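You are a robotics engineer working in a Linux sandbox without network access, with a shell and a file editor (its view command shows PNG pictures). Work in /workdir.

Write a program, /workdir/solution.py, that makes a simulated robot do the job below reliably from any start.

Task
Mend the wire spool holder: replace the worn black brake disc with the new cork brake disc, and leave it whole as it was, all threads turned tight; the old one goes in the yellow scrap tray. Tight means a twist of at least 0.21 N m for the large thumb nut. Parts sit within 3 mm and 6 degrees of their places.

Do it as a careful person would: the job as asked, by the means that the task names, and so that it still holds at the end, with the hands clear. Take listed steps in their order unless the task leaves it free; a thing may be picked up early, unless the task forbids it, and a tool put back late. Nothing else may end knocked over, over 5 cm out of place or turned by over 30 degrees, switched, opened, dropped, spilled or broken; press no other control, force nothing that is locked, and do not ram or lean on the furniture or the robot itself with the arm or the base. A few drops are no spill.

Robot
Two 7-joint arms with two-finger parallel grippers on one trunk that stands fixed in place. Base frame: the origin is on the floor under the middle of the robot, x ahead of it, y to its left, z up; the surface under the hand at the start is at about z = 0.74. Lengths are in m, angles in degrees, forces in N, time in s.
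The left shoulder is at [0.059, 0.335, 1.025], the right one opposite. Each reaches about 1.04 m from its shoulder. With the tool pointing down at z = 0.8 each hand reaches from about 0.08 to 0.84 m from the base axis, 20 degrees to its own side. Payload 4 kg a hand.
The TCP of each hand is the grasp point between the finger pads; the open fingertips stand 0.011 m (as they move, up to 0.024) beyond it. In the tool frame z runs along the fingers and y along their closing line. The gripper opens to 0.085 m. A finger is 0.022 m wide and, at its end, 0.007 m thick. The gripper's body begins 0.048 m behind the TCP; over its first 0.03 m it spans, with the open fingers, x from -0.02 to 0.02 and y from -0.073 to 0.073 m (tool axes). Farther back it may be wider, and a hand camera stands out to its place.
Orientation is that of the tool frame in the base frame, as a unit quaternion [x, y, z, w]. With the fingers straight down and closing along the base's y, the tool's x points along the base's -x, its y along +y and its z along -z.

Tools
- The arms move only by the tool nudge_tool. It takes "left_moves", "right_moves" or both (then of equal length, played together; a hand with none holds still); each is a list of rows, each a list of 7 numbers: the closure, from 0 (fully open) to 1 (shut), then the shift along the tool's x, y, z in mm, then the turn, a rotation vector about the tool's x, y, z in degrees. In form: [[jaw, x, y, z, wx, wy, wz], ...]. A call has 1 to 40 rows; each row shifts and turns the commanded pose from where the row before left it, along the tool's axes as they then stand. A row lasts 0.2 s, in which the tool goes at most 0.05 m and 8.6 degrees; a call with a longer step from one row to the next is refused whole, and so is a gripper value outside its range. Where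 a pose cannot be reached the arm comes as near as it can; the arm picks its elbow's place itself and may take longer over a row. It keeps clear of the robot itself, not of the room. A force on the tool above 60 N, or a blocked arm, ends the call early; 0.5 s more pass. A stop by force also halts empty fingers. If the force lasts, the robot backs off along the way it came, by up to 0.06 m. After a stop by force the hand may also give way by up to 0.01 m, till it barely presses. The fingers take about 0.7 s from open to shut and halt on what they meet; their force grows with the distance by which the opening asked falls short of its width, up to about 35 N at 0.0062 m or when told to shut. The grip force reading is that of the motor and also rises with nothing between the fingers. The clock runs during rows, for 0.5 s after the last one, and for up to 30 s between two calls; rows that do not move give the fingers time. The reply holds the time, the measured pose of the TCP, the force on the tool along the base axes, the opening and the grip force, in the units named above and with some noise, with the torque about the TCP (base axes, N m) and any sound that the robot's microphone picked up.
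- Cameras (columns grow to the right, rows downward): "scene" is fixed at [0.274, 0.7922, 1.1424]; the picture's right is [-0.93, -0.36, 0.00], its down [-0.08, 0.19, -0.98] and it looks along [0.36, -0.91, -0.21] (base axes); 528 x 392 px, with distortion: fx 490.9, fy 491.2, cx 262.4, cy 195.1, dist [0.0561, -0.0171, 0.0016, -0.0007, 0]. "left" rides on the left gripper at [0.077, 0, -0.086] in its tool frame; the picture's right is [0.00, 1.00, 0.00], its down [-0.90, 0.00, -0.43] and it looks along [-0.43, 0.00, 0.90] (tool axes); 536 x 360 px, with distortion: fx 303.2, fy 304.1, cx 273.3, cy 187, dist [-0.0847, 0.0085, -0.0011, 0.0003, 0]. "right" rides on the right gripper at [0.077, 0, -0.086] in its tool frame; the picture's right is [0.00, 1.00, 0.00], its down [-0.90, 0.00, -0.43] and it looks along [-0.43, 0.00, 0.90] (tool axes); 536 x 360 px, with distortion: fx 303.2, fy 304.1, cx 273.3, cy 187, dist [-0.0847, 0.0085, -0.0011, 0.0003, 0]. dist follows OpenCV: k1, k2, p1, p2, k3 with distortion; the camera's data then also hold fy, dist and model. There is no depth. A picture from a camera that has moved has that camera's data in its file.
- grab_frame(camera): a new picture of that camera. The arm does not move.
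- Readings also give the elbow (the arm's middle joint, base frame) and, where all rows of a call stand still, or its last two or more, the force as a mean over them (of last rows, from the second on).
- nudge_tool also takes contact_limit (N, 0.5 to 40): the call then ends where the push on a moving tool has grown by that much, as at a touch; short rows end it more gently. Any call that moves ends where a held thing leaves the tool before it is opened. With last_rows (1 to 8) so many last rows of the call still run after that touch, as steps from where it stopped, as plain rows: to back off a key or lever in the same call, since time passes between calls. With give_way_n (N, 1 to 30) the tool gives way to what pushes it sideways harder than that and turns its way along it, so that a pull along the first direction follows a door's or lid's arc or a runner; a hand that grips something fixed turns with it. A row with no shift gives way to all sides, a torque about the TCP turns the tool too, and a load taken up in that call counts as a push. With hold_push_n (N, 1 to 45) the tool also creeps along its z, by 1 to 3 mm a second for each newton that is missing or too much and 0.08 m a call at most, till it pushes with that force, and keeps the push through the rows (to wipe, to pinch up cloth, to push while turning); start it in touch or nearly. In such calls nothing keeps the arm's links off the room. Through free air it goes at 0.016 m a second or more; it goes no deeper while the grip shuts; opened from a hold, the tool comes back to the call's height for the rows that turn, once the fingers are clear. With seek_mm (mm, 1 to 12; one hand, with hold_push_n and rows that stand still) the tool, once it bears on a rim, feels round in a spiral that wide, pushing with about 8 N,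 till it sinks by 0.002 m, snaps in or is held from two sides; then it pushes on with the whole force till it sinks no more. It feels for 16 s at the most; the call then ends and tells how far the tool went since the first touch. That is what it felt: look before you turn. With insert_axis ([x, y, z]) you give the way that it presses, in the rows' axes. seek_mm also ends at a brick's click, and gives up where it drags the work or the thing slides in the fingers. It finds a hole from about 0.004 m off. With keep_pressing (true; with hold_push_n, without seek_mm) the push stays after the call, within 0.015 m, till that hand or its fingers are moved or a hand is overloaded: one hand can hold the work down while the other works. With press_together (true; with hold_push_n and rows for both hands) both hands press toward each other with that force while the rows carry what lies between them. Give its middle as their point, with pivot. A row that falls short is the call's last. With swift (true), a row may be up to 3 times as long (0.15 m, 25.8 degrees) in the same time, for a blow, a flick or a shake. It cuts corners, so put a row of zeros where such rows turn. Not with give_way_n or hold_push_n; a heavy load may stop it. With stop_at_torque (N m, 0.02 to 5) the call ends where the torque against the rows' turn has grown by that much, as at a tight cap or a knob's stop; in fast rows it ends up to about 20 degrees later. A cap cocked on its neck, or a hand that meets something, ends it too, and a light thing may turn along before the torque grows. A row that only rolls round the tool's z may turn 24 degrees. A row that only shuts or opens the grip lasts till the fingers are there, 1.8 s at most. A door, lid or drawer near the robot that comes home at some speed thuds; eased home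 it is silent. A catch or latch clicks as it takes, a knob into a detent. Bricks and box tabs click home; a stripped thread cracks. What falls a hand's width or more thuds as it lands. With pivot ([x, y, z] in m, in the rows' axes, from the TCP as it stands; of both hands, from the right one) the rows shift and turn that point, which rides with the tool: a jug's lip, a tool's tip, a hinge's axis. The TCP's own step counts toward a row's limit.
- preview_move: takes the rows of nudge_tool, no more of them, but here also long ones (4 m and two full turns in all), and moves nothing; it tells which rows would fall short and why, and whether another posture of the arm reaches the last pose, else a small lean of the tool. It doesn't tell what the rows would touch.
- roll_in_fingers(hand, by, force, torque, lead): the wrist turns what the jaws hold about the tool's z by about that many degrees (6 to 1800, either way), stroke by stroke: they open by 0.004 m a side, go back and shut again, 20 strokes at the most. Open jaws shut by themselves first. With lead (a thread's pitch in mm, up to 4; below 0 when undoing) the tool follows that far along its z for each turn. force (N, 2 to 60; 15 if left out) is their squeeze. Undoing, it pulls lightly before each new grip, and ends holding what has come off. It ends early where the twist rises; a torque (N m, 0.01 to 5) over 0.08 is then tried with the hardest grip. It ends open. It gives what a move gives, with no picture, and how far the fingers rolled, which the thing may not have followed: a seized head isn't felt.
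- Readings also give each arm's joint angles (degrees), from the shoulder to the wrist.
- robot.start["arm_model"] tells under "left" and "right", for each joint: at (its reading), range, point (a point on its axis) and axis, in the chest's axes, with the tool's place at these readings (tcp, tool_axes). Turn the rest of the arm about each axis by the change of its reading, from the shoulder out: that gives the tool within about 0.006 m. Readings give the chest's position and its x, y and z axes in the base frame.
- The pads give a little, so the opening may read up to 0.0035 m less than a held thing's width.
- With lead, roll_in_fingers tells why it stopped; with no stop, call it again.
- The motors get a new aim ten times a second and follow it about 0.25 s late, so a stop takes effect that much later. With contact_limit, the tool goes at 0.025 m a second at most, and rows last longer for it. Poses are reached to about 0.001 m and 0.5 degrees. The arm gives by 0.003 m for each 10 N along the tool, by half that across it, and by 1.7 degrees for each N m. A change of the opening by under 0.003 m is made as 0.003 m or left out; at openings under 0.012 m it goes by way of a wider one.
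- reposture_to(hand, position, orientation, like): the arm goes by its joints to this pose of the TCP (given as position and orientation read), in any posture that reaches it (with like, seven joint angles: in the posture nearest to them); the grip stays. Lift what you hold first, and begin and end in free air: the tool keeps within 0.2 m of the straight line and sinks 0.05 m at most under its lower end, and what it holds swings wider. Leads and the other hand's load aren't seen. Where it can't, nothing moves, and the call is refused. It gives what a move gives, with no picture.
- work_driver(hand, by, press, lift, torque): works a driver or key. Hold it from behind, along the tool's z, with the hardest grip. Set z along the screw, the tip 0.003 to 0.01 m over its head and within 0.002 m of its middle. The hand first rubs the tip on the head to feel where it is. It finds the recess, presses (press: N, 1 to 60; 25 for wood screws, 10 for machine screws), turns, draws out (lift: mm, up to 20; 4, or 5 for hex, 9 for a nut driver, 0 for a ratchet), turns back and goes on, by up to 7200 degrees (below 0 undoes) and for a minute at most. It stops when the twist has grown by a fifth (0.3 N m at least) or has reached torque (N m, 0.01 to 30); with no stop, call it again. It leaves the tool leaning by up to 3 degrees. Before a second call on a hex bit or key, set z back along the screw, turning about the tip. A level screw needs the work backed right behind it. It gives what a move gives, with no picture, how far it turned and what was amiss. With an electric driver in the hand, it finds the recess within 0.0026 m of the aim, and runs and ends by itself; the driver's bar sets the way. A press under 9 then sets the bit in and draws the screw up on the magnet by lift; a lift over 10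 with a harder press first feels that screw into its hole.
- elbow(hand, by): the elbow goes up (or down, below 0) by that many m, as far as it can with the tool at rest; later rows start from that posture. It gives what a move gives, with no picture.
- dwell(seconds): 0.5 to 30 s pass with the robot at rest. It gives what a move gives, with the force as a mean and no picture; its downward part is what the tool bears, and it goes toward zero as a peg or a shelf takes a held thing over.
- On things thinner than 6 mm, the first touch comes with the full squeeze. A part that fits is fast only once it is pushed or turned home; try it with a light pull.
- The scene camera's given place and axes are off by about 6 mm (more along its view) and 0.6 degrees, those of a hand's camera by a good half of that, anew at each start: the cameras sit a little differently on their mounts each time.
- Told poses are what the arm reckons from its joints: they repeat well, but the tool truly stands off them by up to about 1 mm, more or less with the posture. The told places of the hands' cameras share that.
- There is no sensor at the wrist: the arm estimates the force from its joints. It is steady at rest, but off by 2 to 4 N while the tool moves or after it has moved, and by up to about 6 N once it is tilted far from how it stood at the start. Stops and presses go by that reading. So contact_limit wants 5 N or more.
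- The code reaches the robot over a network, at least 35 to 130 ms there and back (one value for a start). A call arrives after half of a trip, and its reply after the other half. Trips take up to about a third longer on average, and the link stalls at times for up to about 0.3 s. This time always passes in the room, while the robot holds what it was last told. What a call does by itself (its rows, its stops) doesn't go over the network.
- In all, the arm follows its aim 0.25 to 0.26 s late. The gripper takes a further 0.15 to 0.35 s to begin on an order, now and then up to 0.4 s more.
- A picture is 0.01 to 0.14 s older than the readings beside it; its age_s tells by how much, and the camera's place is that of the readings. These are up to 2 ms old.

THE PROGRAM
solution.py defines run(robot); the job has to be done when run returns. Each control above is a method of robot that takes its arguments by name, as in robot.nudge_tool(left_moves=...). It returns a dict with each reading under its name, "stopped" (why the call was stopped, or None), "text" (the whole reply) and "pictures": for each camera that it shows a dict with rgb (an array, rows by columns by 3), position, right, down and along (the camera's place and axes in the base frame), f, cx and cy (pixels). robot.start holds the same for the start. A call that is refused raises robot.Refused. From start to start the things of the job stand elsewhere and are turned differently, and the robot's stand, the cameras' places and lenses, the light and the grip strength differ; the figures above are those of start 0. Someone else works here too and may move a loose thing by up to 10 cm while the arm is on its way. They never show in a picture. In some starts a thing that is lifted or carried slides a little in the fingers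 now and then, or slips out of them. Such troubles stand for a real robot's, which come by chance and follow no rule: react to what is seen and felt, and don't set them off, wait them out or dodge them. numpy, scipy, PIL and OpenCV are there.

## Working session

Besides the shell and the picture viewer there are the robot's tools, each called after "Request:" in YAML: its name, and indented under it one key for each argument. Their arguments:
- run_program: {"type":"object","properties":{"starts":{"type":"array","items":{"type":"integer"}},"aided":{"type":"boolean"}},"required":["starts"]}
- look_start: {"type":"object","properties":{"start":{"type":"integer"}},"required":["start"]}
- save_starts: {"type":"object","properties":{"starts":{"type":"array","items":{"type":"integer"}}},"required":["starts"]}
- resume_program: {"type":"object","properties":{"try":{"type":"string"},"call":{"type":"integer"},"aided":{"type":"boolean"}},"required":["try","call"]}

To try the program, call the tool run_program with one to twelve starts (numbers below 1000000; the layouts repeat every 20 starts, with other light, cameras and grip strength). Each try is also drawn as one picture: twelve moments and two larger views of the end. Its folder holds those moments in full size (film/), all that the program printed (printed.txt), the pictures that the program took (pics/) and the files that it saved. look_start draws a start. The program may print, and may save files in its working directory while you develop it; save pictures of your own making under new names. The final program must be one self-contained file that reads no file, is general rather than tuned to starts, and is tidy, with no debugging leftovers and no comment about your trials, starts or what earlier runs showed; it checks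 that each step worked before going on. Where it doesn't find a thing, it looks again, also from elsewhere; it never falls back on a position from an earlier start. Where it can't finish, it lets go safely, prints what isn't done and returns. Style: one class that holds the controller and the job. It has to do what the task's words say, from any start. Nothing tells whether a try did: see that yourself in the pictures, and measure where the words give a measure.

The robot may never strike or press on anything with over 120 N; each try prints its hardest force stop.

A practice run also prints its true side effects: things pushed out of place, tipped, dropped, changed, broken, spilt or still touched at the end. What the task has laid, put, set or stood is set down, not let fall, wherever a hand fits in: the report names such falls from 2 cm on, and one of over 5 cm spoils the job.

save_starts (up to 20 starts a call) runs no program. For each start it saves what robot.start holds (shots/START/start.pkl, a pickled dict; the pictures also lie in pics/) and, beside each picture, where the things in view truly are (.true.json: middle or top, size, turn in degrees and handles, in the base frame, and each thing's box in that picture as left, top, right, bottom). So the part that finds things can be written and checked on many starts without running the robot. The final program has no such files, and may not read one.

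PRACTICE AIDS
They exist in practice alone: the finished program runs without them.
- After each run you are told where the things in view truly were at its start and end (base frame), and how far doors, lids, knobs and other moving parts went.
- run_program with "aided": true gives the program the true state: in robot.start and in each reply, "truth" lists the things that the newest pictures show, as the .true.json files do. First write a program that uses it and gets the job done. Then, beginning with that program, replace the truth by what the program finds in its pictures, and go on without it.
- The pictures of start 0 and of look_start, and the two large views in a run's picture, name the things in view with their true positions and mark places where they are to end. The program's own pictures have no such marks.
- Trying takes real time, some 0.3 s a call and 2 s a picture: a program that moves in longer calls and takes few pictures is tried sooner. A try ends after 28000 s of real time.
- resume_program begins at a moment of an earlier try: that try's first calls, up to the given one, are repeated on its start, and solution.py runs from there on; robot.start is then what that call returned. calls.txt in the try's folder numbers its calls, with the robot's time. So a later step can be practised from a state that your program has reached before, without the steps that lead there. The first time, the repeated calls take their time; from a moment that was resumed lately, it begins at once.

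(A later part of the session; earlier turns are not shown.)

View /workdir/v/m0.png

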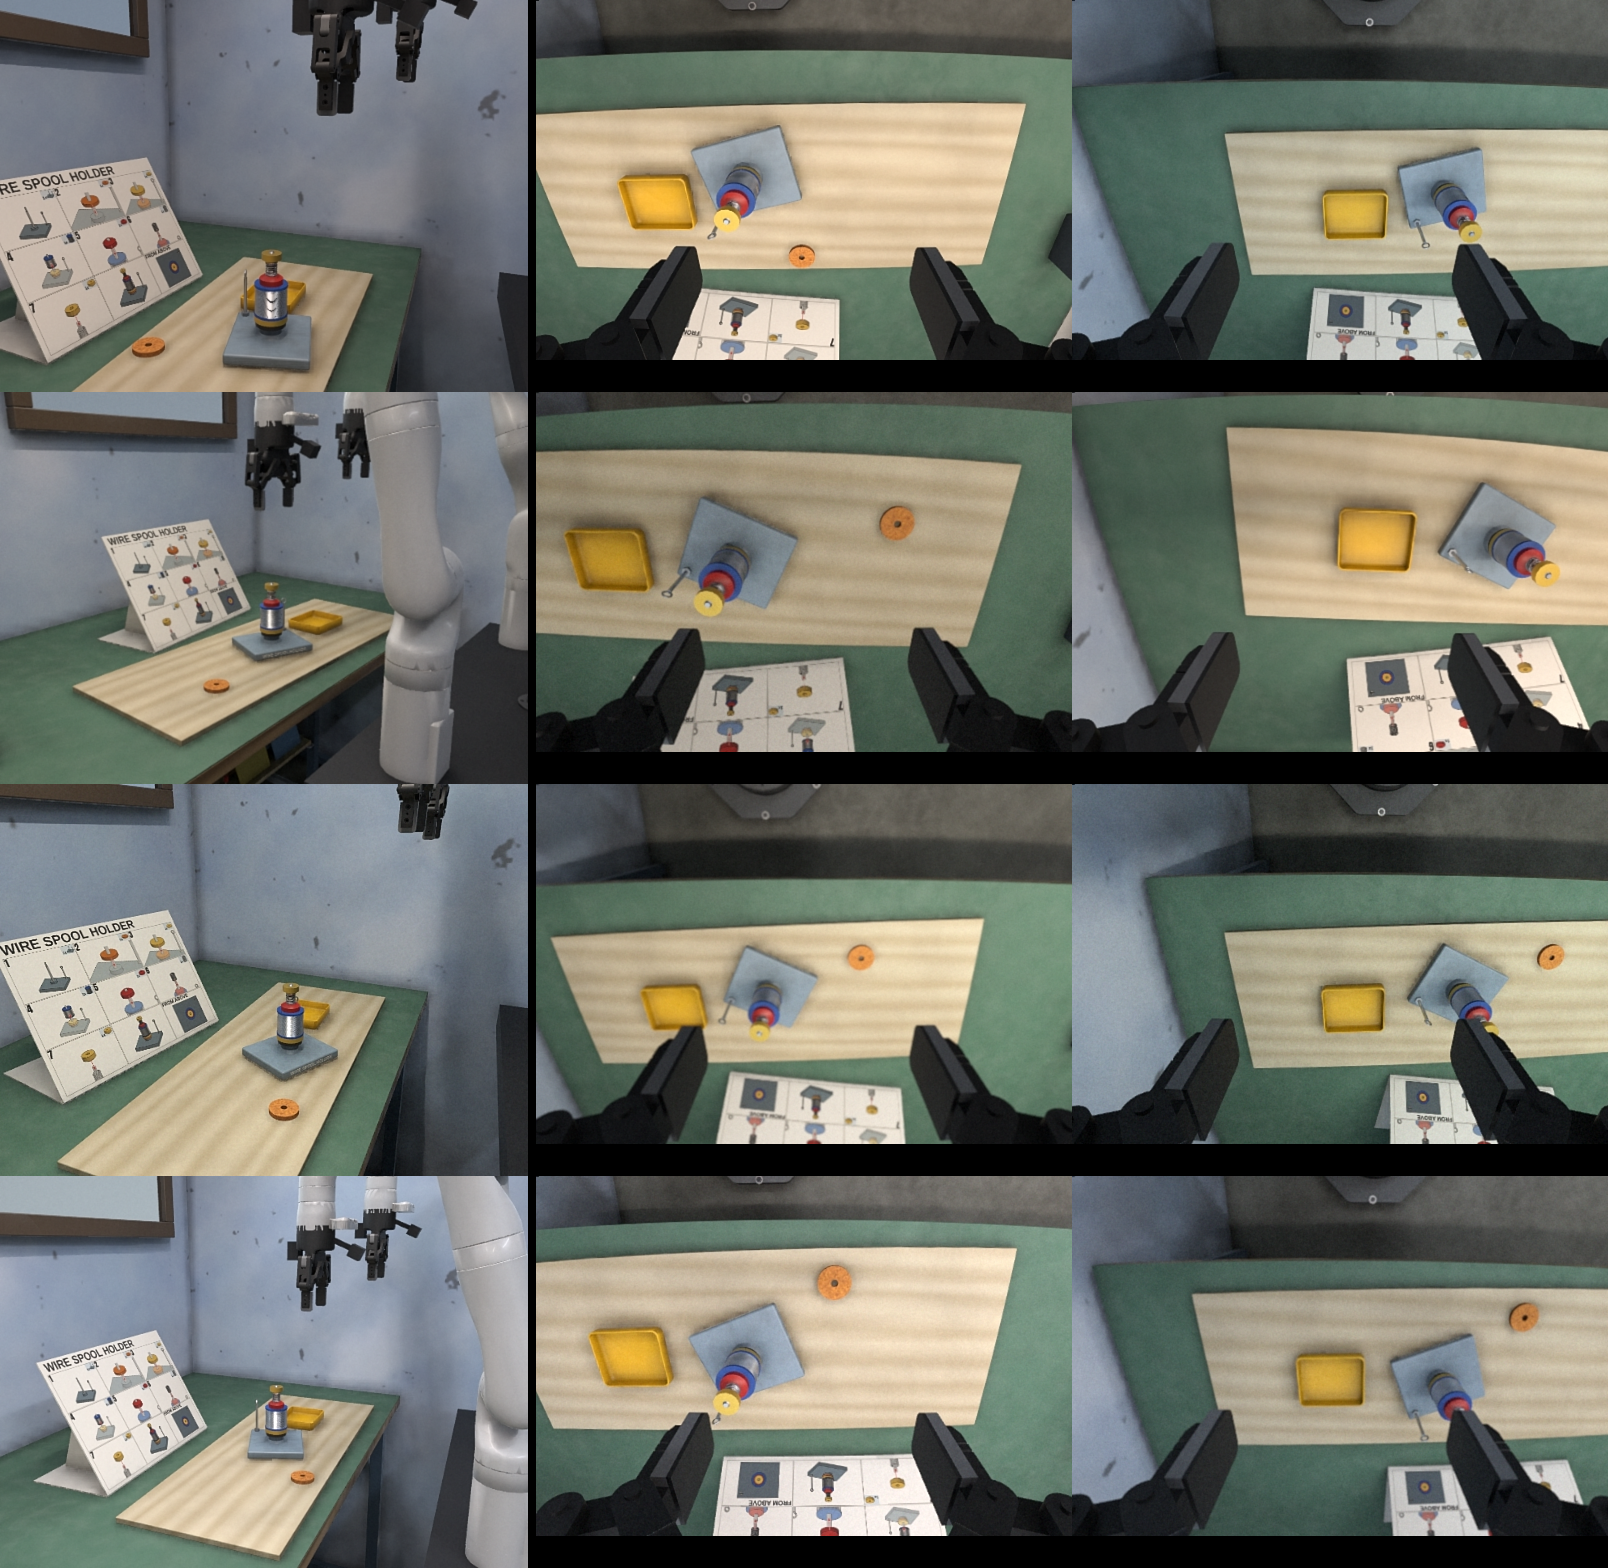

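```bash
cd /workdir; python3 -c "
import json,pickle,numpy as np
sizes={}
for s in range(24):
    T={}
    for c in ['scene','left','right']:
        for t in json.load(open(f'shots/{s}/pics/000_{c}.true.json'))['things']: T[t['name']]=t
    d=pickle.load(open(f'shots/{s}/start.pkl','rb'))
    f=T['spool holder foot']; c=T.get('cork brake disc',{}); tr=T.get('scrap tray',{}); b=T.get('spool holder board',{})
    print(s,'L',np.round(d['left_position'],2),'foot',f['centre'][:2],f['yaw'],'cork',c.get('centre'),'tray',tr.get('top'),tr.get('yaw'),'board',b.get('centre'),b.get('yaw'), 'f',d['pictures']['left']['f'], d['pictures']['left']['rgb'].shape)
    for n,t in T.items(): sizes.setdefault(n,set()).add((tuple(t['size']),tuple(t.get('foot_top_z',[]))))
for n,v in sizes.items(): print(n,v)
"
python3 -c "
from PIL import Image
W=Image.new('RGB',(536*4*3//4,360*5*3//4))
for i in range(20):
    W.paste(Image.open(f'/workdir/shots/{i}/pics/000_left.png').resize((402,270)),(402*(i%4),270*(i//4)))
W.save(f'/workdir/v/m0.png')
"
```

```text
0 L [0.42 0.2  1.14] foot [0.534, 0.094] -75.0 cork [0.707, 0.181, 0.756] tray [0.587, -0.069, 0.756] -89.0 board [0.583, 0.121, 0.746] -89.0 f 303.2 (360, 536, 3)
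1 L [0.41 0.2  1.1 ] foot [0.502, 0.091] -115.0 cork [0.455, 0.331, 0.756] tray [0.506, -0.109, 0.756] -92.0 board [0.513, 0.081, 0.746] -92.0 f 303.2 (360, 536, 3)
2 L [0.34 0.15 1.2 ] foot [0.551, 0.076] -116.0 cork [0.489, 0.253, 0.756] tray [0.595, -0.122, 0.756] -88.0 board None None f 303.2 (360, 536, 3)
3 L [0.43 0.17 1.12] foot [0.548, 0.069] -69.0 cork [0.433, 0.205, 0.756] tray [0.551, -0.128, 0.756] -89.0 board [0.547, 0.062, 0.746] -89.0 f 303.2 (360, 536, 3)
4 L [0.35 0.15 1.19] foot [0.611, 0.056] -56.0 cork [0.634, 0.251, 0.756] tray [0.588, -0.157, 0.756] -90.0 board None None f 303.2 (360, 536, 3)
5 L [0.37 0.28 1.18] foot [0.464, 0.103] -78.0 cork [0.479, 0.3, 0.756] tray [0.446, -0.078, 0.756] -95.0 board None None f 303.2 (360, 536, 3)
6 L [0.39 0.25 1.19] foot [0.575, 0.091] -127.0 cork [0.548, 0.238, 0.756] tray [0.594, -0.124, 0.756] -92.0 board None None f 303.2 (360, 536, 3)
7 L [0.43 0.33 1.11] foot [0.683, 0.238] -76.0 cork [0.531, 0.283, 0.756] tray [0.633, 0.015, 0.756] -87.0 board [0.621, 0.204, 0.746] -87.0 f 303.2 (360, 536, 3)
8 L [0.41 0.21 1.13] foot [0.642, 0.02] -92.0 cork [0.759, -0.005, 0.756] tray [0.685, -0.134, 0.756] -89.0 board None None f 303.2 (360, 536, 3)
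9 L [0.34 0.16 1.2 ] foot [0.454, 0.082] -92.0 cork [0.418, 0.317, 0.756] tray [0.481, -0.12, 0.756] -89.0 board None None f 303.2 (360, 536, 3)
10 L [0.49 0.4  1.11] foot [0.603, 0.153] -140.0 cork [0.541, 0.354, 0.756] tray [0.605, -0.049, 0.756] -90.0 board None None f 303.2 (360, 536, 3)
11 L [0.35 0.15 1.17] foot [0.627, 0.009] -69.0 cork [0.731, 0.145, 0.756] tray [0.659, -0.184, 0.756] -89.0 board None None f 303.2 (360, 536, 3)
12 L [0.43 0.33 1.09] foot [0.528, 0.17] -115.0 cork [0.563, 0.391, 0.756] tray [0.561, -0.01, 0.756] -90.0 board [0.562, 0.18, 0.746] -90.0 f 303.2 (360, 536, 3)
13 L [0.41 0.2  1.16] foot [0.657, 0.098] -74.0 cork [0.609, 0.369, 0.756] tray [0.644, -0.065, 0.756] -88.0 board None None f 303.2 (360, 536, 3)
14 L [0.39 0.24 1.14] foot [0.582, 0.161] -94.0 cork [0.699, 0.257, 0.756] tray [0.765, 0.115, 0.756] -50.0 board [0.647, 0.132, 0.746] -91.0 f 303.2 (360, 536, 3)
15 L [0.41 0.22 1.13] foot [0.639, 0.071] -96.0 cork [0.781, 0.1, 0.756] tray [0.679, -0.125, 0.756] -91.0 board None None f 303.2 (360, 536, 3)
16 L [0.49 0.4  1.12] foot [0.509, 0.129] -91.0 cork [0.374, 0.105, 0.756] tray [0.439, -0.1, 0.756] -90.0 board [0.437, 0.09, 0.746] -90.0 f 303.2 (360, 536, 3)
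17 L [0.42 0.34 1.14] foot [0.464, 0.194] -77.0 cork [0.434, 0.399, 0.756] tray [0.44, -0.006, 0.756] -92.0 board [0.446, 0.184, 0.746] -92.0 f 303.2 (360, 536, 3)
18 L [0.41 0.2  1.15] foot [0.537, 0.093] -82.0 cork [0.491, 0.321, 0.756] tray [0.545, -0.084, 0.756] -94.0 board [0.56, 0.106, 0.746] -94.0 f 303.2 (360, 536, 3)
19 L [0.38 0.26 1.12] foot [0.445, 0.126] -110.0 cork [0.441, 0.297, 0.756] tray [0.476, -0.088, 0.756] -91.0 board [0.48, 0.102, 0.746] -91.0 f 303.2 (360, 536, 3)
20 L [0.38 0.26 1.15] foot [0.534, 0.094] -75.0 cork [0.707, 0.181, 0.756] tray [0.587, -0.069, 0.756] -89.0 board None None f 303.2 (360, 536, 3)
21 L [0.33 0.18 1.19] foot [0.502, 0.091] -115.0 cork [0.455, 0.331, 0.756] tray [0.506, -0.109, 0.756] -92.0 board None None f 303.2 (360, 536, 3)
22 L [0.41 0.22 1.17] foot [0.551, 0.076] -116.0 cork [0.489, 0.253, 0.756] tray [0.595, -0.122, 0.756] -88.0 board [0.588, 0.068, 0.746] -88.0 f 303.2 (360, 536, 3)
23 L [0.42 0.19 1.13] foot [0.548, 0.069] -69.0 cork [0.433, 0.206, 0.756] tray [0.551, -0.128, 0.756] -89.0 board [0.547, 0.062, 0.746] -89.0 f 303.2 (360, 536, 3)
spool holder foot {((0.15, 0.13, 0.158), (0.752, 0.91))}
cork brake disc {((0.05, 0.05, 0.008), (0.752, 0.76))}
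brass carrier plate {((0.054, 0.054, 0.009), (0.796, 0.805))}
small blue spool {((0.054, 0.054, 0.052), (0.805, 0.857))}
red clamp collar {((0.038, 0.038, 0.014), (0.857, 0.871))}
brake spring {((0.02, 0.02, 0.022), (0.871, 0.893))}
large thumb nut {((0.032, 0.032, 0.014), (0.893, 0.907))}
worn black brake disc {((0.05, 0.05, 0.008), (0.788, 0.796))}
scrap tray {((0.114, 0.094), ())}
spool holder board {((0.84, 0.32, 0.012), (0.74, 0.752))}
yellow scrap tray {((0.12, 0.1, 0.024), (0.752, 0.776))}
spool holder leaflet {((0.42, 0.193, 0.265), (0.74, 1.005))}
```

View /workdir/v/m0.png

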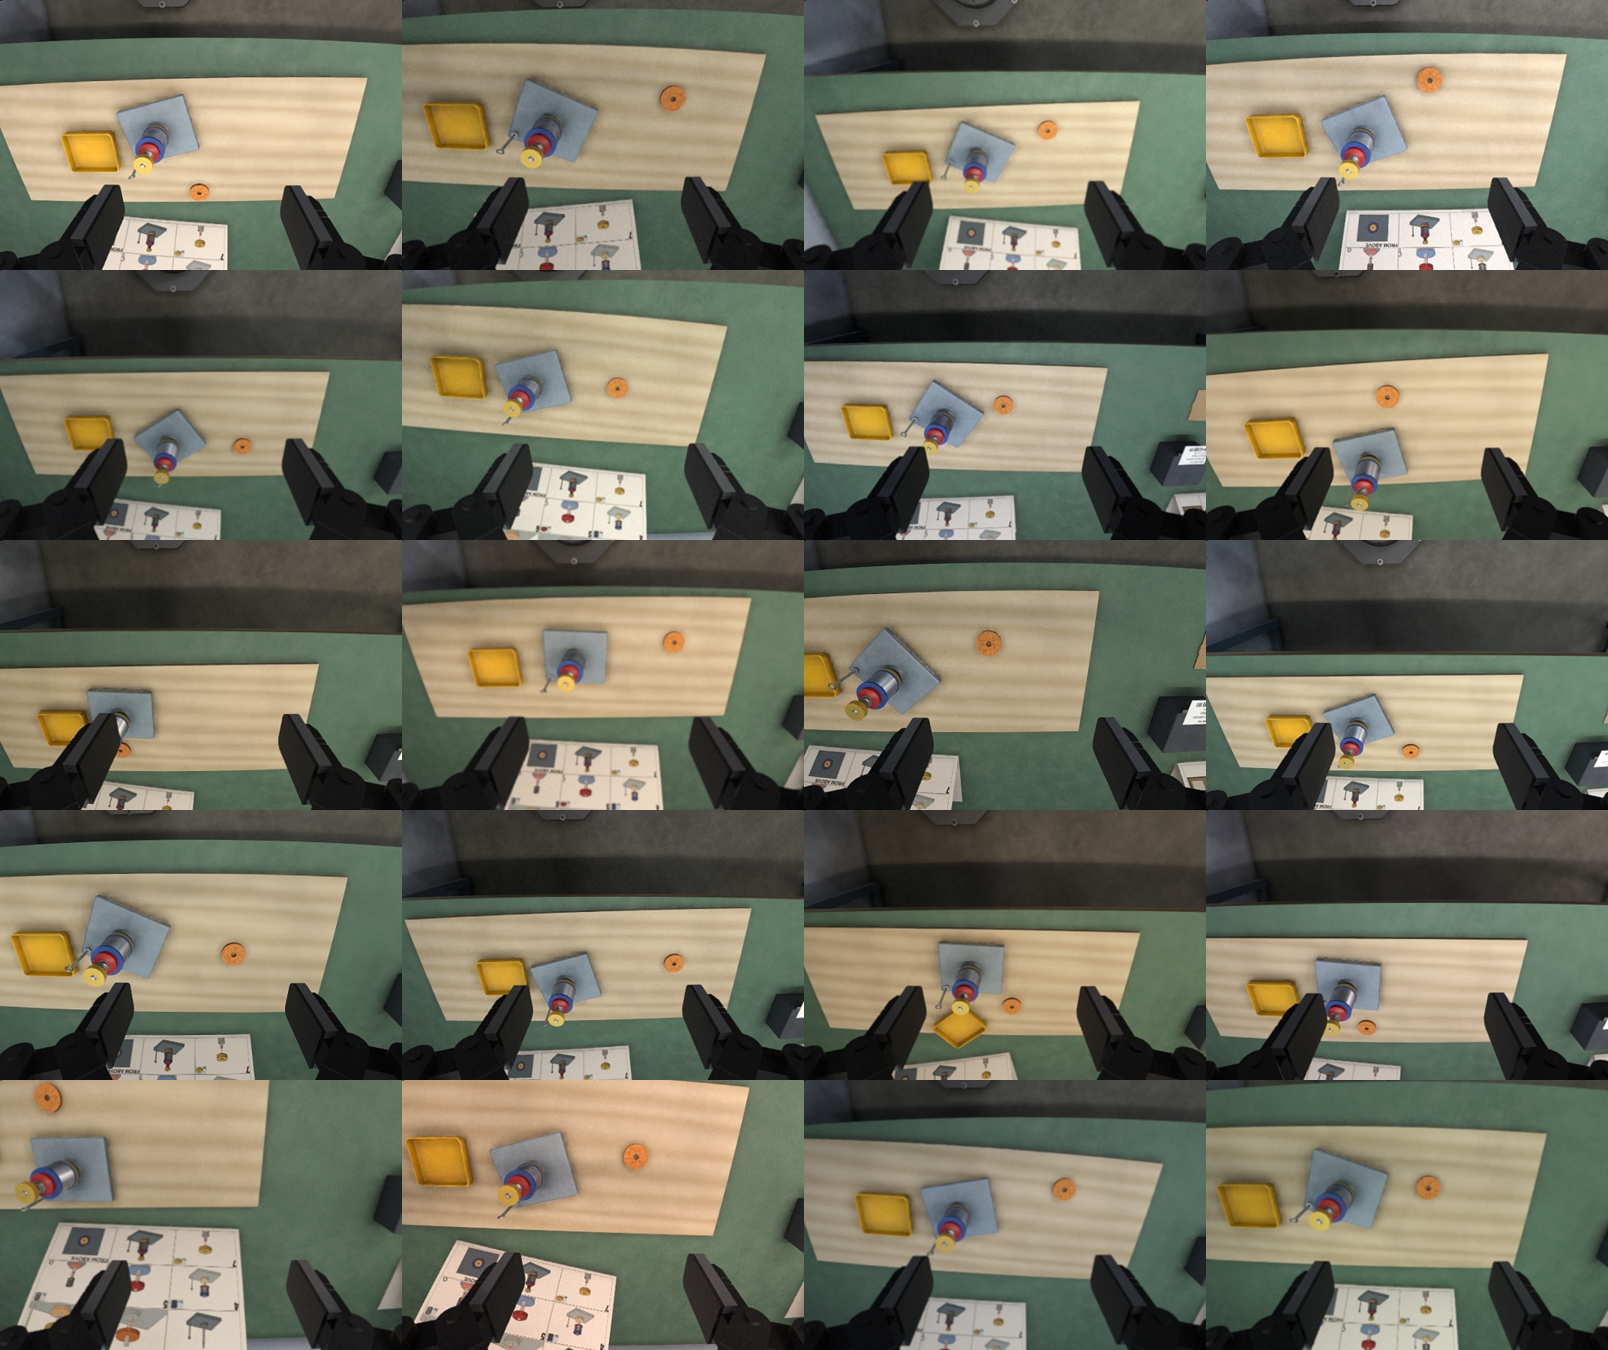

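```bash
mkdir -p /workdir/dev; cd /workdir; cat > dev/base.py <<'EOF'
import numpy as np, cv2, pickle
from scipy.spatial.transform import Rotation as Rot

def tool(az, tilt):
    """camera-high tilted tool; az: heading (deg) in which fingers point; tilt from vertical"""
    a, t = np.radians(az), np.radians(tilt)
    h = np.array([np.cos(a), np.sin(a), 0]); up = np.array([0, 0, 1.])
    z = h*np.sin(t) - up*np.cos(t)
    x = h*np.cos(t) + up*np.sin(t)
    return np.column_stack([x, np.cross(z, x), z])

class Base:
    def __init__(s, robot):
        s.r = robot; s.last = robot.start; s.jaw = {'left': 0., 'right': 0.}; s.n = 0
        s.truth = {t['name']: t for t in robot.start.get('truth', [])}
    def take(s, rep):
        s.last = {**s.last, **rep}
        for t in rep.get('truth', []) or []: s.truth[t['name']] = t
        return rep
    def pose(s, h='left'):
        return np.array(s.last[h+'_position'], float), Rot.from_quat(s.last[h+'_orientation']).as_matrix()
    def rows(s, h, p, R, step=0.04, turn=8., jaw=None, start=None):
        p0, R0 = start or s.pose(h)
        w = Rot.from_matrix(R0.T @ R).as_rotvec()
        n = int(max(1, np.ceil(np.linalg.norm(p-p0)/step), np.ceil(np.degrees(np.linalg.norm(w))/turn)))
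        out = []
        for i in range(n):
            Ri = R0 @ Rot.from_rotvec(w*i/n).as_matrix()
            out.append([s.jaw[h] if jaw is None else jaw, *(Ri.T @ (p-p0)/n*1000), *np.degrees(w/n)])
        return [[float(v) for v in r] for r in out]
    def move(s, p, R=None, h='left', step=0.04, jaw=None, **kw):
        p = np.array(p, float)
        if R is None: R = s.pose(h)[1]
        if jaw is not None: s.jaw[h] = jaw
        rows = s.rows(h, p, R, step)
        for i in range(0, len(rows), 40):
            rep = s.take(s.r.nudge_tool(**{h+'_moves': rows[i:i+40]}, **kw))
        q, Q = s.pose(h)
        print('move', h, np.round(p, 4), 'err mm', np.round((q-p)*1000, 1), 'deg', round(np.degrees(Rot.from_matrix(Q.T@R).magnitude()), 2), 'F', rep[h+'_force'], 'w', rep[h+'_gripper_width'], 'stop', rep['stopped'], 'J', rep[h+'_joint angles'], 't', rep['clock'])
        return rep
    def grip(s, jaw, h='left'):
        s.jaw[h] = jaw
        rep = s.take(s.r.nudge_tool(**{h+'_moves': [[jaw, 0, 0, 0, 0, 0, 0]]}))
        print('grip', jaw, rep[h+'_gripper_width'], rep[h+'_gripper_force'], 'F', rep[h+'_force'], rep['stopped'])
        return rep
    def pic(s, cam='left', name=None):
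        rep = s.take(s.r.grab_frame(camera=cam))
        P = rep['pictures'][cam]
        if name:
            pickle.dump({'pic': P, 'rep': {k: v for k, v in s.last.items() if k not in ('pictures', 'arm_model')}, 'truth': dict(s.truth)}, open(name+'.pkl', 'wb'))
            cv2.imwrite(name+'.png', P['rgb'][..., ::-1])
        return P
EOF
cat > dev/e1.py <<'EOF'
def run(robot):
    b = Base(robot)
    print(robot.start['truth'])
    c = np.array(b.truth['large thumb nut']['centre'])
    R0 = tool(180, 0)
    rep = b.move([c[0], c[1], 1.0], R0)
    print(rep['text']); print(rep.keys(), rep['pictures'].keys())
    b.pic('left', 'a1')
    rep = b.move([c[0], c[1], 0.94], R0)
    b.pic('left', 'a2')
    rep = b.move([c[0], c[1], 1.02], R0)
    # card
    b.move([0.66, 0.15, 1.02], tool(180, -30))
    b.pic('left', 'a3')
    b.move([0.70, 0.03, 1.0], tool(180, -30))
    b.pic('left', 'a4')
    b.move([0.70, 0.2, 1.0], tool(180, -30))
    b.pic('left', 'a5')
    b.move([c[0], c[1]+0.05, 1.02], R0)
    for az in (-90, -60):
        R = tool(az, 55)
        print(robot.preview_move(left_moves=b.rows('left', np.array([c[0], c[1]+0.05, 1.0]), R))['text'])
    rep = b.take(robot.reposture_to(hand='left', position=[c[0], c[1]+0.08, 1.0], orientation=list(Rot.from_matrix(tool(-90, 55)).as_quat())))
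    print(rep['text'])
    b.pic('left', 'a6')
    b.move([c[0], c[1]+0.12, 0.84], tool(-90, 80))
    b.pic('left', 'a7')
    b.pic('scene', 'a8')
    b.pic('right', 'a9')
EOF
cat dev/base.py dev/e1.py > solution.py
```

```text
(no output)
```

Request:
run_program:
  starts: [0]
  aided: true

```text
start 0: the program ran to its end; ended at 19 s after 20 calls; force stops 0; side effects: none; picture: runs/003_start0/film.png
truly, at the start (base frame, m): spool holder foot middle [0.534, 0.094, 0.831], turned -75.0 degrees; cork brake disc middle [0.707, 0.181, 0.756], turned -54.0 degrees; brass carrier plate middle [0.534, 0.094, 0.8], turned -75.0 degrees; small blue spool middle [0.534, 0.094, 0.831], turned -75.0 degrees; red clamp collar middle [0.534, 0.094, 0.864], turned -75.0 degrees; brake spring middle [0.534, 0.094, 0.882], turned -75.0 degrees; large thumb nut middle [0.534, 0.094, 0.9], turned -75.0 degrees; worn black brake disc middle [0.534, 0.094, 0.792], turned -75.0 degrees; scrap tray top [0.587, -0.069, 0.756], turned -89.0 degrees; spool holder board middle [0.583, 0.121, 0.746], turned -89.0 degrees
truly, at the end (base frame, m): spool holder foot middle [0.534, 0.094, 0.831], turned -75.0 degrees; cork brake disc middle [0.707, 0.181, 0.756], turned -54.0 degrees; brass carrier plate middle [0.534, 0.094, 0.8], turned -75.0 degrees; small blue spool middle [0.534, 0.094, 0.831], turned -75.0 degrees; red clamp collar middle [0.534, 0.094, 0.864], turned -75.0 degrees; brake spring middle [0.534, 0.094, 0.882], turned -75.0 degrees; large thumb nut middle [0.534, 0.094, 0.9], turned -75.0 degrees; worn black brake disc middle [0.534, 0.094, 0.792], turned -75.0 degrees; scrap tray top [0.587, -0.069, 0.756], turned -89.0 degrees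; spool holder board middle [0.583, 0.121, 0.746], turned -89.0 degrees; yellow scrap tray middle [0.587, -0.069, 0.764], turned -89.0 degrees; spool holder leaflet middle [0.909, 0.041, 0.873], turned -95.0 degrees

left joints allow a turn about the tool's z of: [60.0, -360.0]
chest position: [0.0002, -0.0, 1.0248]
chest axes: [[1.0, 0.0, 0.0], [0.0, 1.0, 0.0], [0.0, 0.0, 1.0]]
dict_keys(['stopped', 'text', 'clock', 'left_position', 'left_orientation', 'left_force', 'left_wrist_torque', 'left_gripper_width', 'left_gripper_force', 'left_joint angles', 'left_elbow', 'right_position', 'right_orientation', 'right_force', 'right_wrist_torque', 'right_gripper_width', 'right_gripper_force', 'right_joint angles', 'right_elbow', "left joints allow a turn about the tool's z of", 'chest position', 'chest axes', 'truth', 'pictures']) dict_keys([])
move left [0.534 0.094 0.94 ] err mm [ 0.4 -1.  -1.1] deg 0.16 F [-0.6, 0.3, 0.5] w 0.0853 stop None J [8.8, 38.9, -32.1, 77.0, 20.9, 69.9, 137.6] t 4.3
move left [0.534 0.094 1.02 ] err mm [ 0.7  1.2 -0.4] deg 0.41 F [-1.2, -1.6, -0.5] w 0.0853 stop None J [8.7, 35.3, -33.7, 67.8, 19.0, 82.0, 140.4] t 6.2
move left [0.66 0.15 1.02] err mm [-0.7 -0.4 -0.1] deg 0.15 F [-2.1, -0.5, 0.5] w 0.0853 stop None J [5.0, 29.1, -26.9, 84.0, 35.8, 46.8, 134.4] t 8.3
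move left [0.7  0.03 1.  ] err mm [-0.4 -0.4 -0.5] deg 0.47 F [-2.3, -1.3, -0.3] w 0.0853 stop None J [20.0, 41.9, -24.0, 64.6, 39.8, 56.1, 128.0] t 9.8
move left [0.7 0.2 1. ] err mm [ 0.1 -0.1  0. ] deg 0.49 F [-1.5, -1.9, 0.7] w 0.0853 stop None J [-2.3, 33.2, -28.4, 81.9, 36.0, 43.3, 140.8] t 11.4
move left [0.534 0.144 1.02 ] err mm [ 1.4  0.8 -1. ] deg 0.54 F [-0.5, -0.9, 0.7] w 0.0853 stop None J [2.1, 33.0, -34.8, 72.2, 18.7, 80.3, 144.2] t 13.8
every row is in reach
every row is in reach
clock: 16.8
left_position: [0.5339, 0.1736, 0.9995]
left_orientation: [0.628, -0.627, 0.326, 0.326]
left_force: [0.6, -2.6, -1.7]
left_wrist_torque: [-0.11, 0.05, 0.15]
left_gripper_width: 0.0853
left_gripper_force: 0.1
left_joint angles: [-43.2, 47.2, -55.3, 92.8, -21.5, 56.5, 101.1]
left_elbow: [0.2771, 0.5452, 1.3149]
right_position: [0.3663, -0.0869, 1.1839]
right_orientation: [0.001, 1.0, 0.0, 0.001]
right_force: [-0.1, -0.1, 0.4]
right_wrist_torque: [0.03, 0.06, 0.03]
right_gripper_width: 0.0853
right_gripper_force: 0.1
right_joint angles: [37.9, 11.2, -0.5, 68.6, 0.1, 100.2, 141.6]
right_elbow: [0.1278, -0.284, 1.4381]
chest position: [0.0001, -0.0, 1.0248]
chest axes: [[1.0, 0.0, 0.0001], [0.0, 1.0, 0.0001], [-0.0001, -0.0001, 1.0]]
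move left [0.534 0.214 0.84 ] err mm [0.4 0.3 0. ] deg 0.18 F [1.8, -1.8, 0.4] w 0.0853 stop None J [-51.3, 84.7, -54.5, 88.2, -19.1, 57.7, 125.5] t 18.5
```

```bash
cd /workdir; ls runs/003_start0 runs/003_start0/*/; cat runs/003_start0/calls.txt | cut -c1-150 | head -8; cat > dev/mos.py <<'EOF'
import sys
from PIL import Image
out=sys.argv[1]; cols=int(sys.argv[2]); sc=float(sys.argv[3]); fs=sys.argv[4:]
ims=[Image.open(f).convert('RGB') for f in fs]
w=int(max(i.width for i in ims)*sc); h=int(max(i.height for i in ims)*sc)
W=Image.new('RGB',(w*cols,h*((len(ims)+cols-1)//cols)))
for k,i in enumerate(ims): W.paste(i.resize((int(i.width*sc),int(i.height*sc)),Image.LANCZOS),(w*(k%cols),h*(k//cols)))
W.save(out)
EOF
python3 dev/mos.py v/m0.png 3 1 runs/003_start0/a?.png
```

```text
runs/003_start0:
a1.pkl
a1.png
a2.pkl
a2.png
a3.pkl
a3.png
a4.pkl
a4.png
a5.pkl
a5.png
a6.pkl
a6.png
a7.pkl
a7.png
a8.pkl
a8.png
a9.pkl
a9.png
calls.txt
film
film.png
pics
printed.txt
solution.py

runs/003_start0/film/:
00_0s.png
01_0s.png
02_6s.png
03_6s.png
04_11s.png
05_11s.png
06_17s.png
07_17s.png
08_19s.png
09_19s.png
10_19s.png
11_19s.png

runs/003_start0/pics/:
000_left.json
000_left.png
000_right.json
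000_right.png
000_scene.json
000_scene.png
002_left.json
002_left.png
004_left.json
004_left.png
008_left.json
008_left.png
010_left.json
010_left.png
013_left.json
013_left.png
019_left.json
019_left.png
021_left.json
021_left.png
022_scene.json
022_scene.png
023_right.json
023_right.png
1 2.5 s nudge_tool
2 2.5 s grab_frame
3 4.3 s nudge_tool
4 4.3 s grab_frame
5 6.2 s nudge_tool
6 8.3 s nudge_tool
7 8.4 s grab_frame
8 9.8 s nudge_tool
```

View /workdir/v/m0.png

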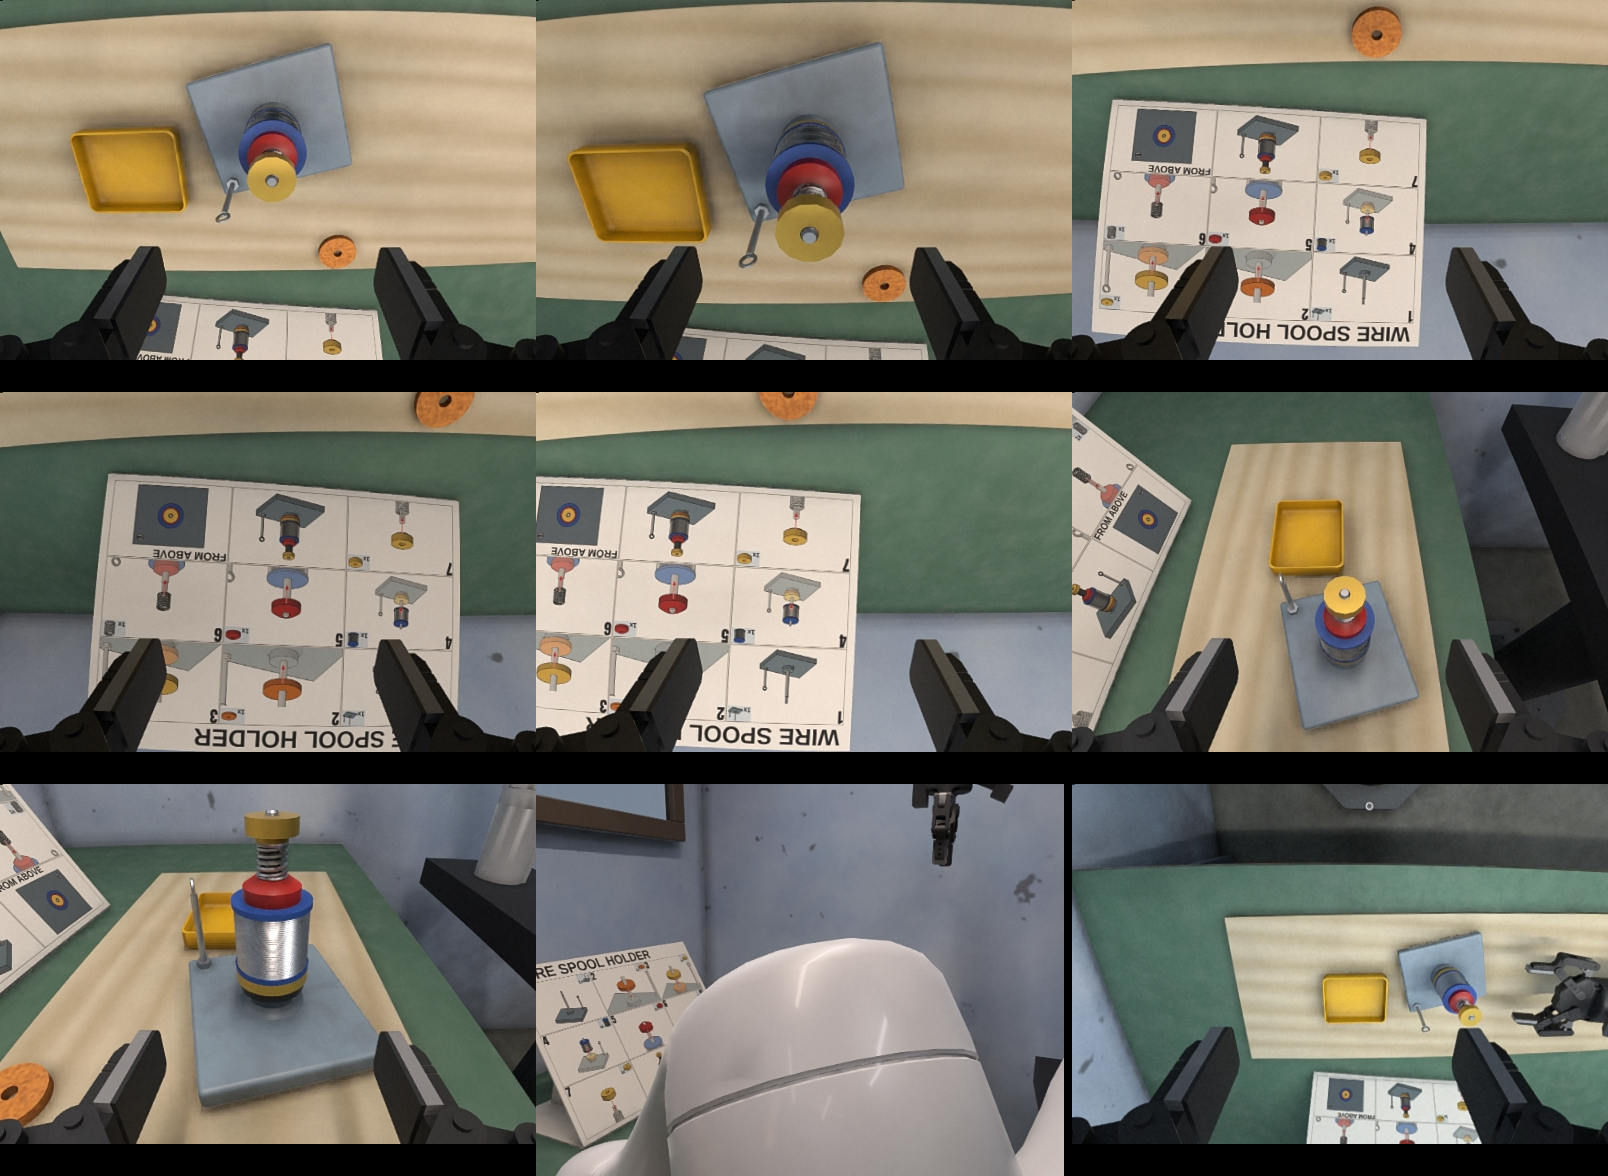

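```bash
cd /workdir; python3 -c "
from PIL import Image
a=Image.open('runs/003_start0/a7.png').crop((170,10,370,270)).resize((800,1040),Image.LANCZOS)
b=Image.open('runs/003_start0/a4.png').crop((90,80,460,360)).rotate(180).resize((1110,840),Image.LANCZOS)
W=Image.new('RGB',(1910,1040)); W.paste(a,(0,0)); W.paste(b,(800,0)); W.save('v/m0.png')
"; head -30 runs/003_start0/printed.txt | cut -c1-400
```

```text
[{'name': 'spool holder foot', 'centre': [0.534, 0.094, 0.831], 'size': [0.15, 0.13, 0.158], 'yaw': -75.0, 'tilt': 0, 'foot_top_z': [0.752, 0.91]}, {'name': 'cork brake disc', 'centre': [0.707, 0.181, 0.756], 'size': [0.05, 0.05, 0.008], 'yaw': -54.0, 'tilt': 0, 'foot_top_z': [0.752, 0.76]}, {'name': 'brass carrier plate', 'centre': [0.534, 0.094, 0.8], 'size': [0.054, 0.054, 0.009], 'yaw': -75.0,
move left [0.534 0.094 1.   ] err mm [-0.5  0.2  0.8] deg 0.11 F [-0.7, -0.1, -1.2] w 0.0853 stop None J [8.8, 35.9, -33.0, 70.3, 19.0, 79.0, 139.6] t 2.5
clock: 2.5
left_position: [0.5335, 0.0942, 1.0008]
left_orientation: [-0.001, 1.0, 0.0, 0.0]
left_force: [-0.7, -0.1, -1.2]
left_wrist_torque: [-0.03, -0.15, 0.03]
left_gripper_width: 0.0853
left_gripper_force: 0.0
left_joint angles: [8.8, 35.9, -33.0, 70.3, 19.0, 79.0, 139.6]
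left_elbow: [0.3022, 0.2992, 1.368]
right_position: [0.3664, -0.0868, 1.1839]
right_orientation: [0.001, 1.0, 0.0, 0.001]
right_force: [-0.3, 0.1, -0.8]
right_wrist_torque: [0.0, -0.09, 0.05]
right_gripper_width: 0.0853
right_gripper_force: 0.0
right_joint angles: [37.9, 11.2, -0.5, 68.6, 0.1, 100.1, 141.6]
right_elbow: [0.128, -0.2839, 1.4382]
left joints allow a turn about the tool's z of: [60.0, -360.0]
chest position: [0.0002, -0.0, 1.0248]
chest axes: [[1.0, 0.0, 0.0], [0.0, 1.0, 0.0], [0.0, 0.0, 1.0]]
dict_keys(['stopped', 'text', 'clock', 'left_position', 'left_orientation', 'left_force', 'left_wrist_torque', 'left_gripper_width', 'left_gripper_force', 'left_joint angles', 'left_elbow', 'right_position', 'right_orientation', 'right_force', 'right_wrist_torque', 'right_gripper_width', 'right_gripper_force', 'right_joint angles', 'right_elbow', "left joints allow a turn about the tool's z of", '
move left [0.534 0.094 0.94 ] err mm [ 0.4 -1.  -1.1] deg 0.16 F [-0.6, 0.3, 0.5] w 0.0853 stop None J [8.8, 38.9, -32.1, 77.0, 20.9, 69.9, 137.6] t 4.3
move left [0.534 0.094 1.02 ] err mm [ 0.7  1.2 -0.4] deg 0.41 F [-1.2, -1.6, -0.5] w 0.0853 stop None J [8.7, 35.3, -33.7, 67.8, 19.0, 82.0, 140.4] t 6.2
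move left [0.66 0.15 1.02] err mm [-0.7 -0.4 -0.1] deg 0.15 F [-2.1, -0.5, 0.5] w 0.0853 stop None J [5.0, 29.1, -26.9, 84.0, 35.8, 46.8, 134.4] t 8.3
move left [0.7  0.03 1.  ] err mm [-0.4 -0.4 -0.5] deg 0.47 F [-2.3, -1.3, -0.3] w 0.0853 stop None J [20.0, 41.9, -24.0, 64.6, 39.8, 56.1, 128.0] t 9.8
move left [0.7 0.2 1. ] err mm [ 0.1 -0.1  0. ] deg 0.49 F [-1.5, -1.9, 0.7] w 0.0853 stop None J [-2.3, 33.2, -28.4, 81.9, 36.0, 43.3, 140.8] t 11.4
move left [0.534 0.144 1.02 ] err mm [ 1.4  0.8 -1. ] deg 0.54 F [-0.5, -0.9, 0.7] w 0.0853 stop None J [2.1, 33.0, -34.8, 72.2, 18.7, 80.3, 144.2] t 13.8
every row is in reach
```

View /workdir/v/m0.png

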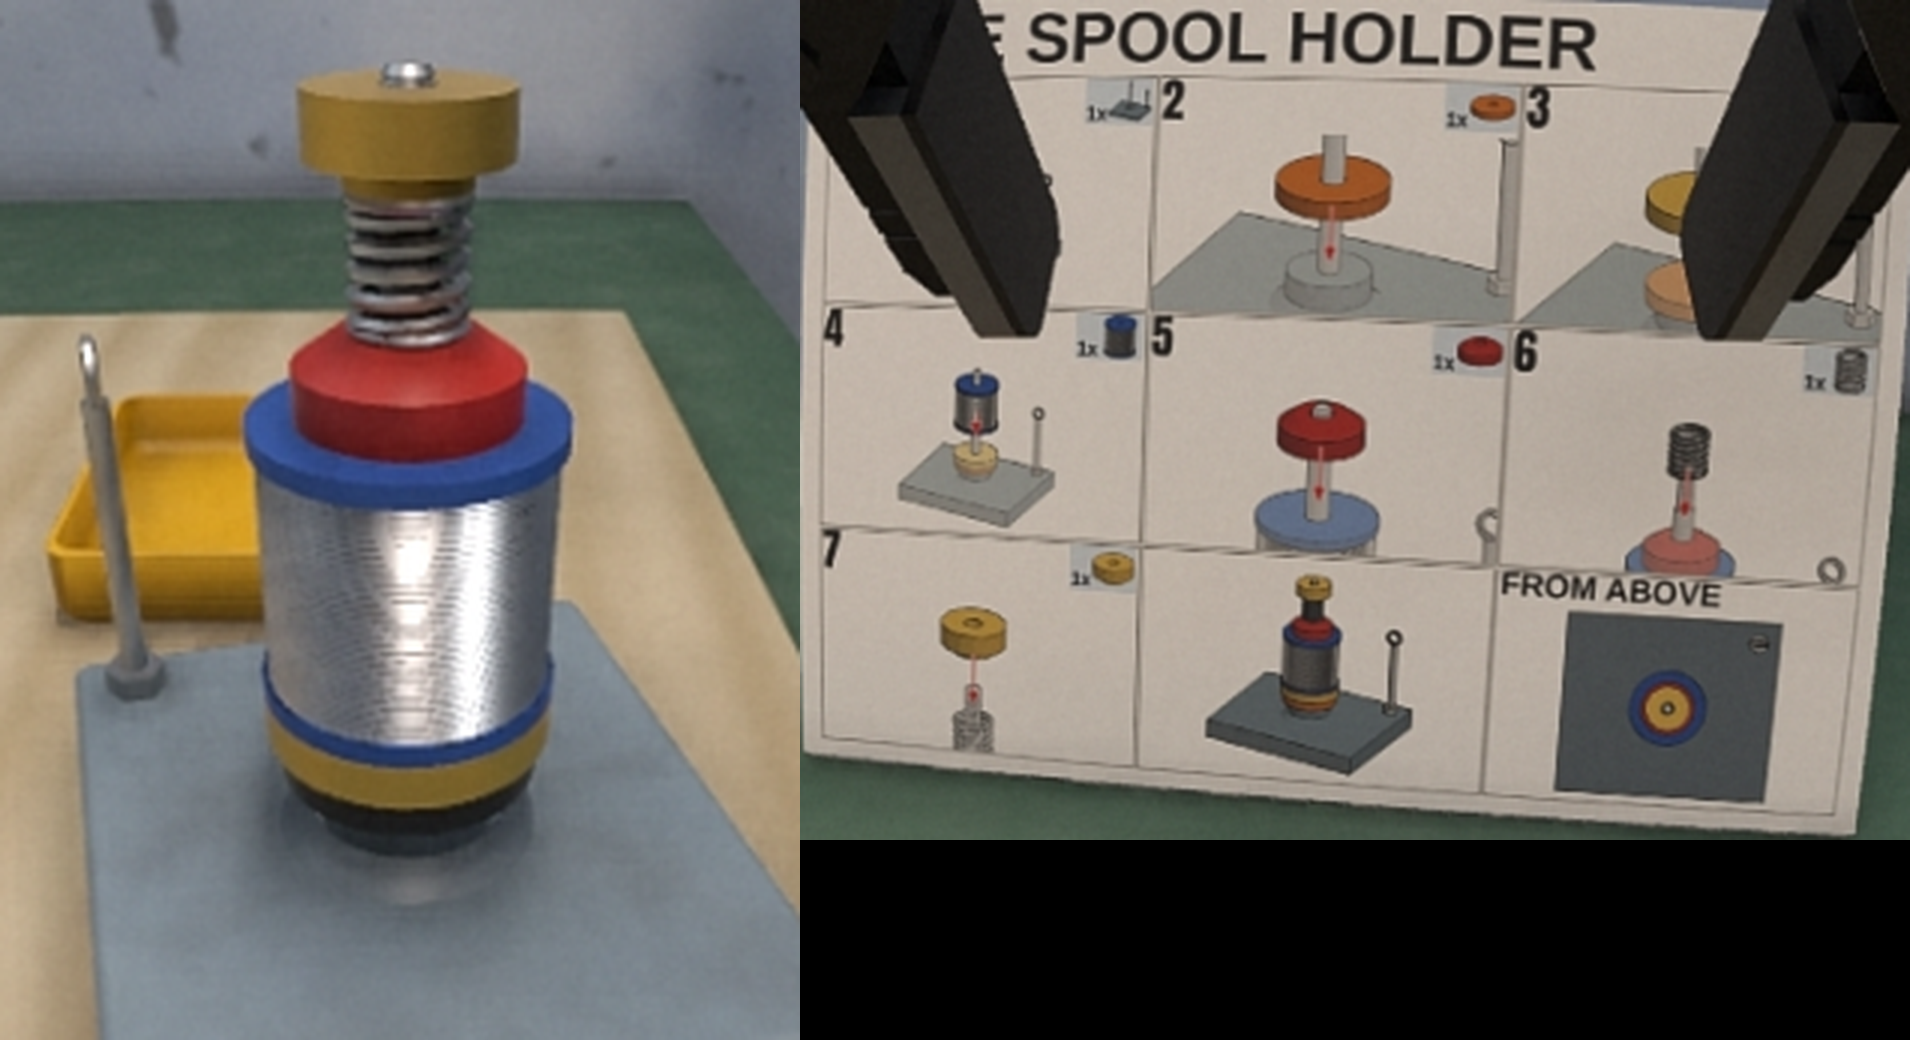

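```bash
cd /workdir; cat > dev/e2.py <<'EOF'
def run(robot):
    b = Base(robot)
    c = np.array(b.truth['large thumb nut']['centre'])
    R0 = tool(180, 0)
    R1 = tool(-90, 0)
    b.move([c[0], c[1], 1.0], R1)
    for i in range(3):
        rep = b.take(robot.nudge_tool(left_moves=[[0,0,0,0,0,0,0]])); print(rep['left_position'], rep['left_orientation'])
    for d in (0.5, 0.5, 0.5, 0.5, -2, 10, -10, 10, -10, 0.2, 0.2, 0.2):
        rep = b.take(robot.nudge_tool(left_moves=[[0,d,0,0,0,0,0]])); print(d, rep['left_position'], rep['left_orientation'])
    print(b.take(robot.dwell(seconds=1))['left_position'])
    b.move([c[0], c[1], 0.95], R1)
    b.move([c[0], c[1], 0.95], R1)
    b.pic('left', 'a1')
    b.grip(0.45)
    b.pic('left', 'a2')
    b.move([c[0], c[1], 0.917], R1)
    b.move([c[0], c[1], 0.917], R1)
    b.pic('left', 'a3')
    b.pic('scene', 'a4')
    for i in range(4):
        rep = b.take(robot.roll_in_fingers(hand='left', by=-720, lead=-1.25, force=25))
        print({k: v for k, v in rep.items() if not k.startswith(('right', 'chest', 'text', 'truth', 'pictures'))})
        b.pic('left', 'b%d' % i)
        print(b.truth['large thumb nut'], b.truth['spool holder foot'])
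        if rep['left_gripper_width'] < 0.034: break
    print(rep['text'])
EOF
cat dev/base.py dev/e2.py > solution.py
```

```text
(no output)
```

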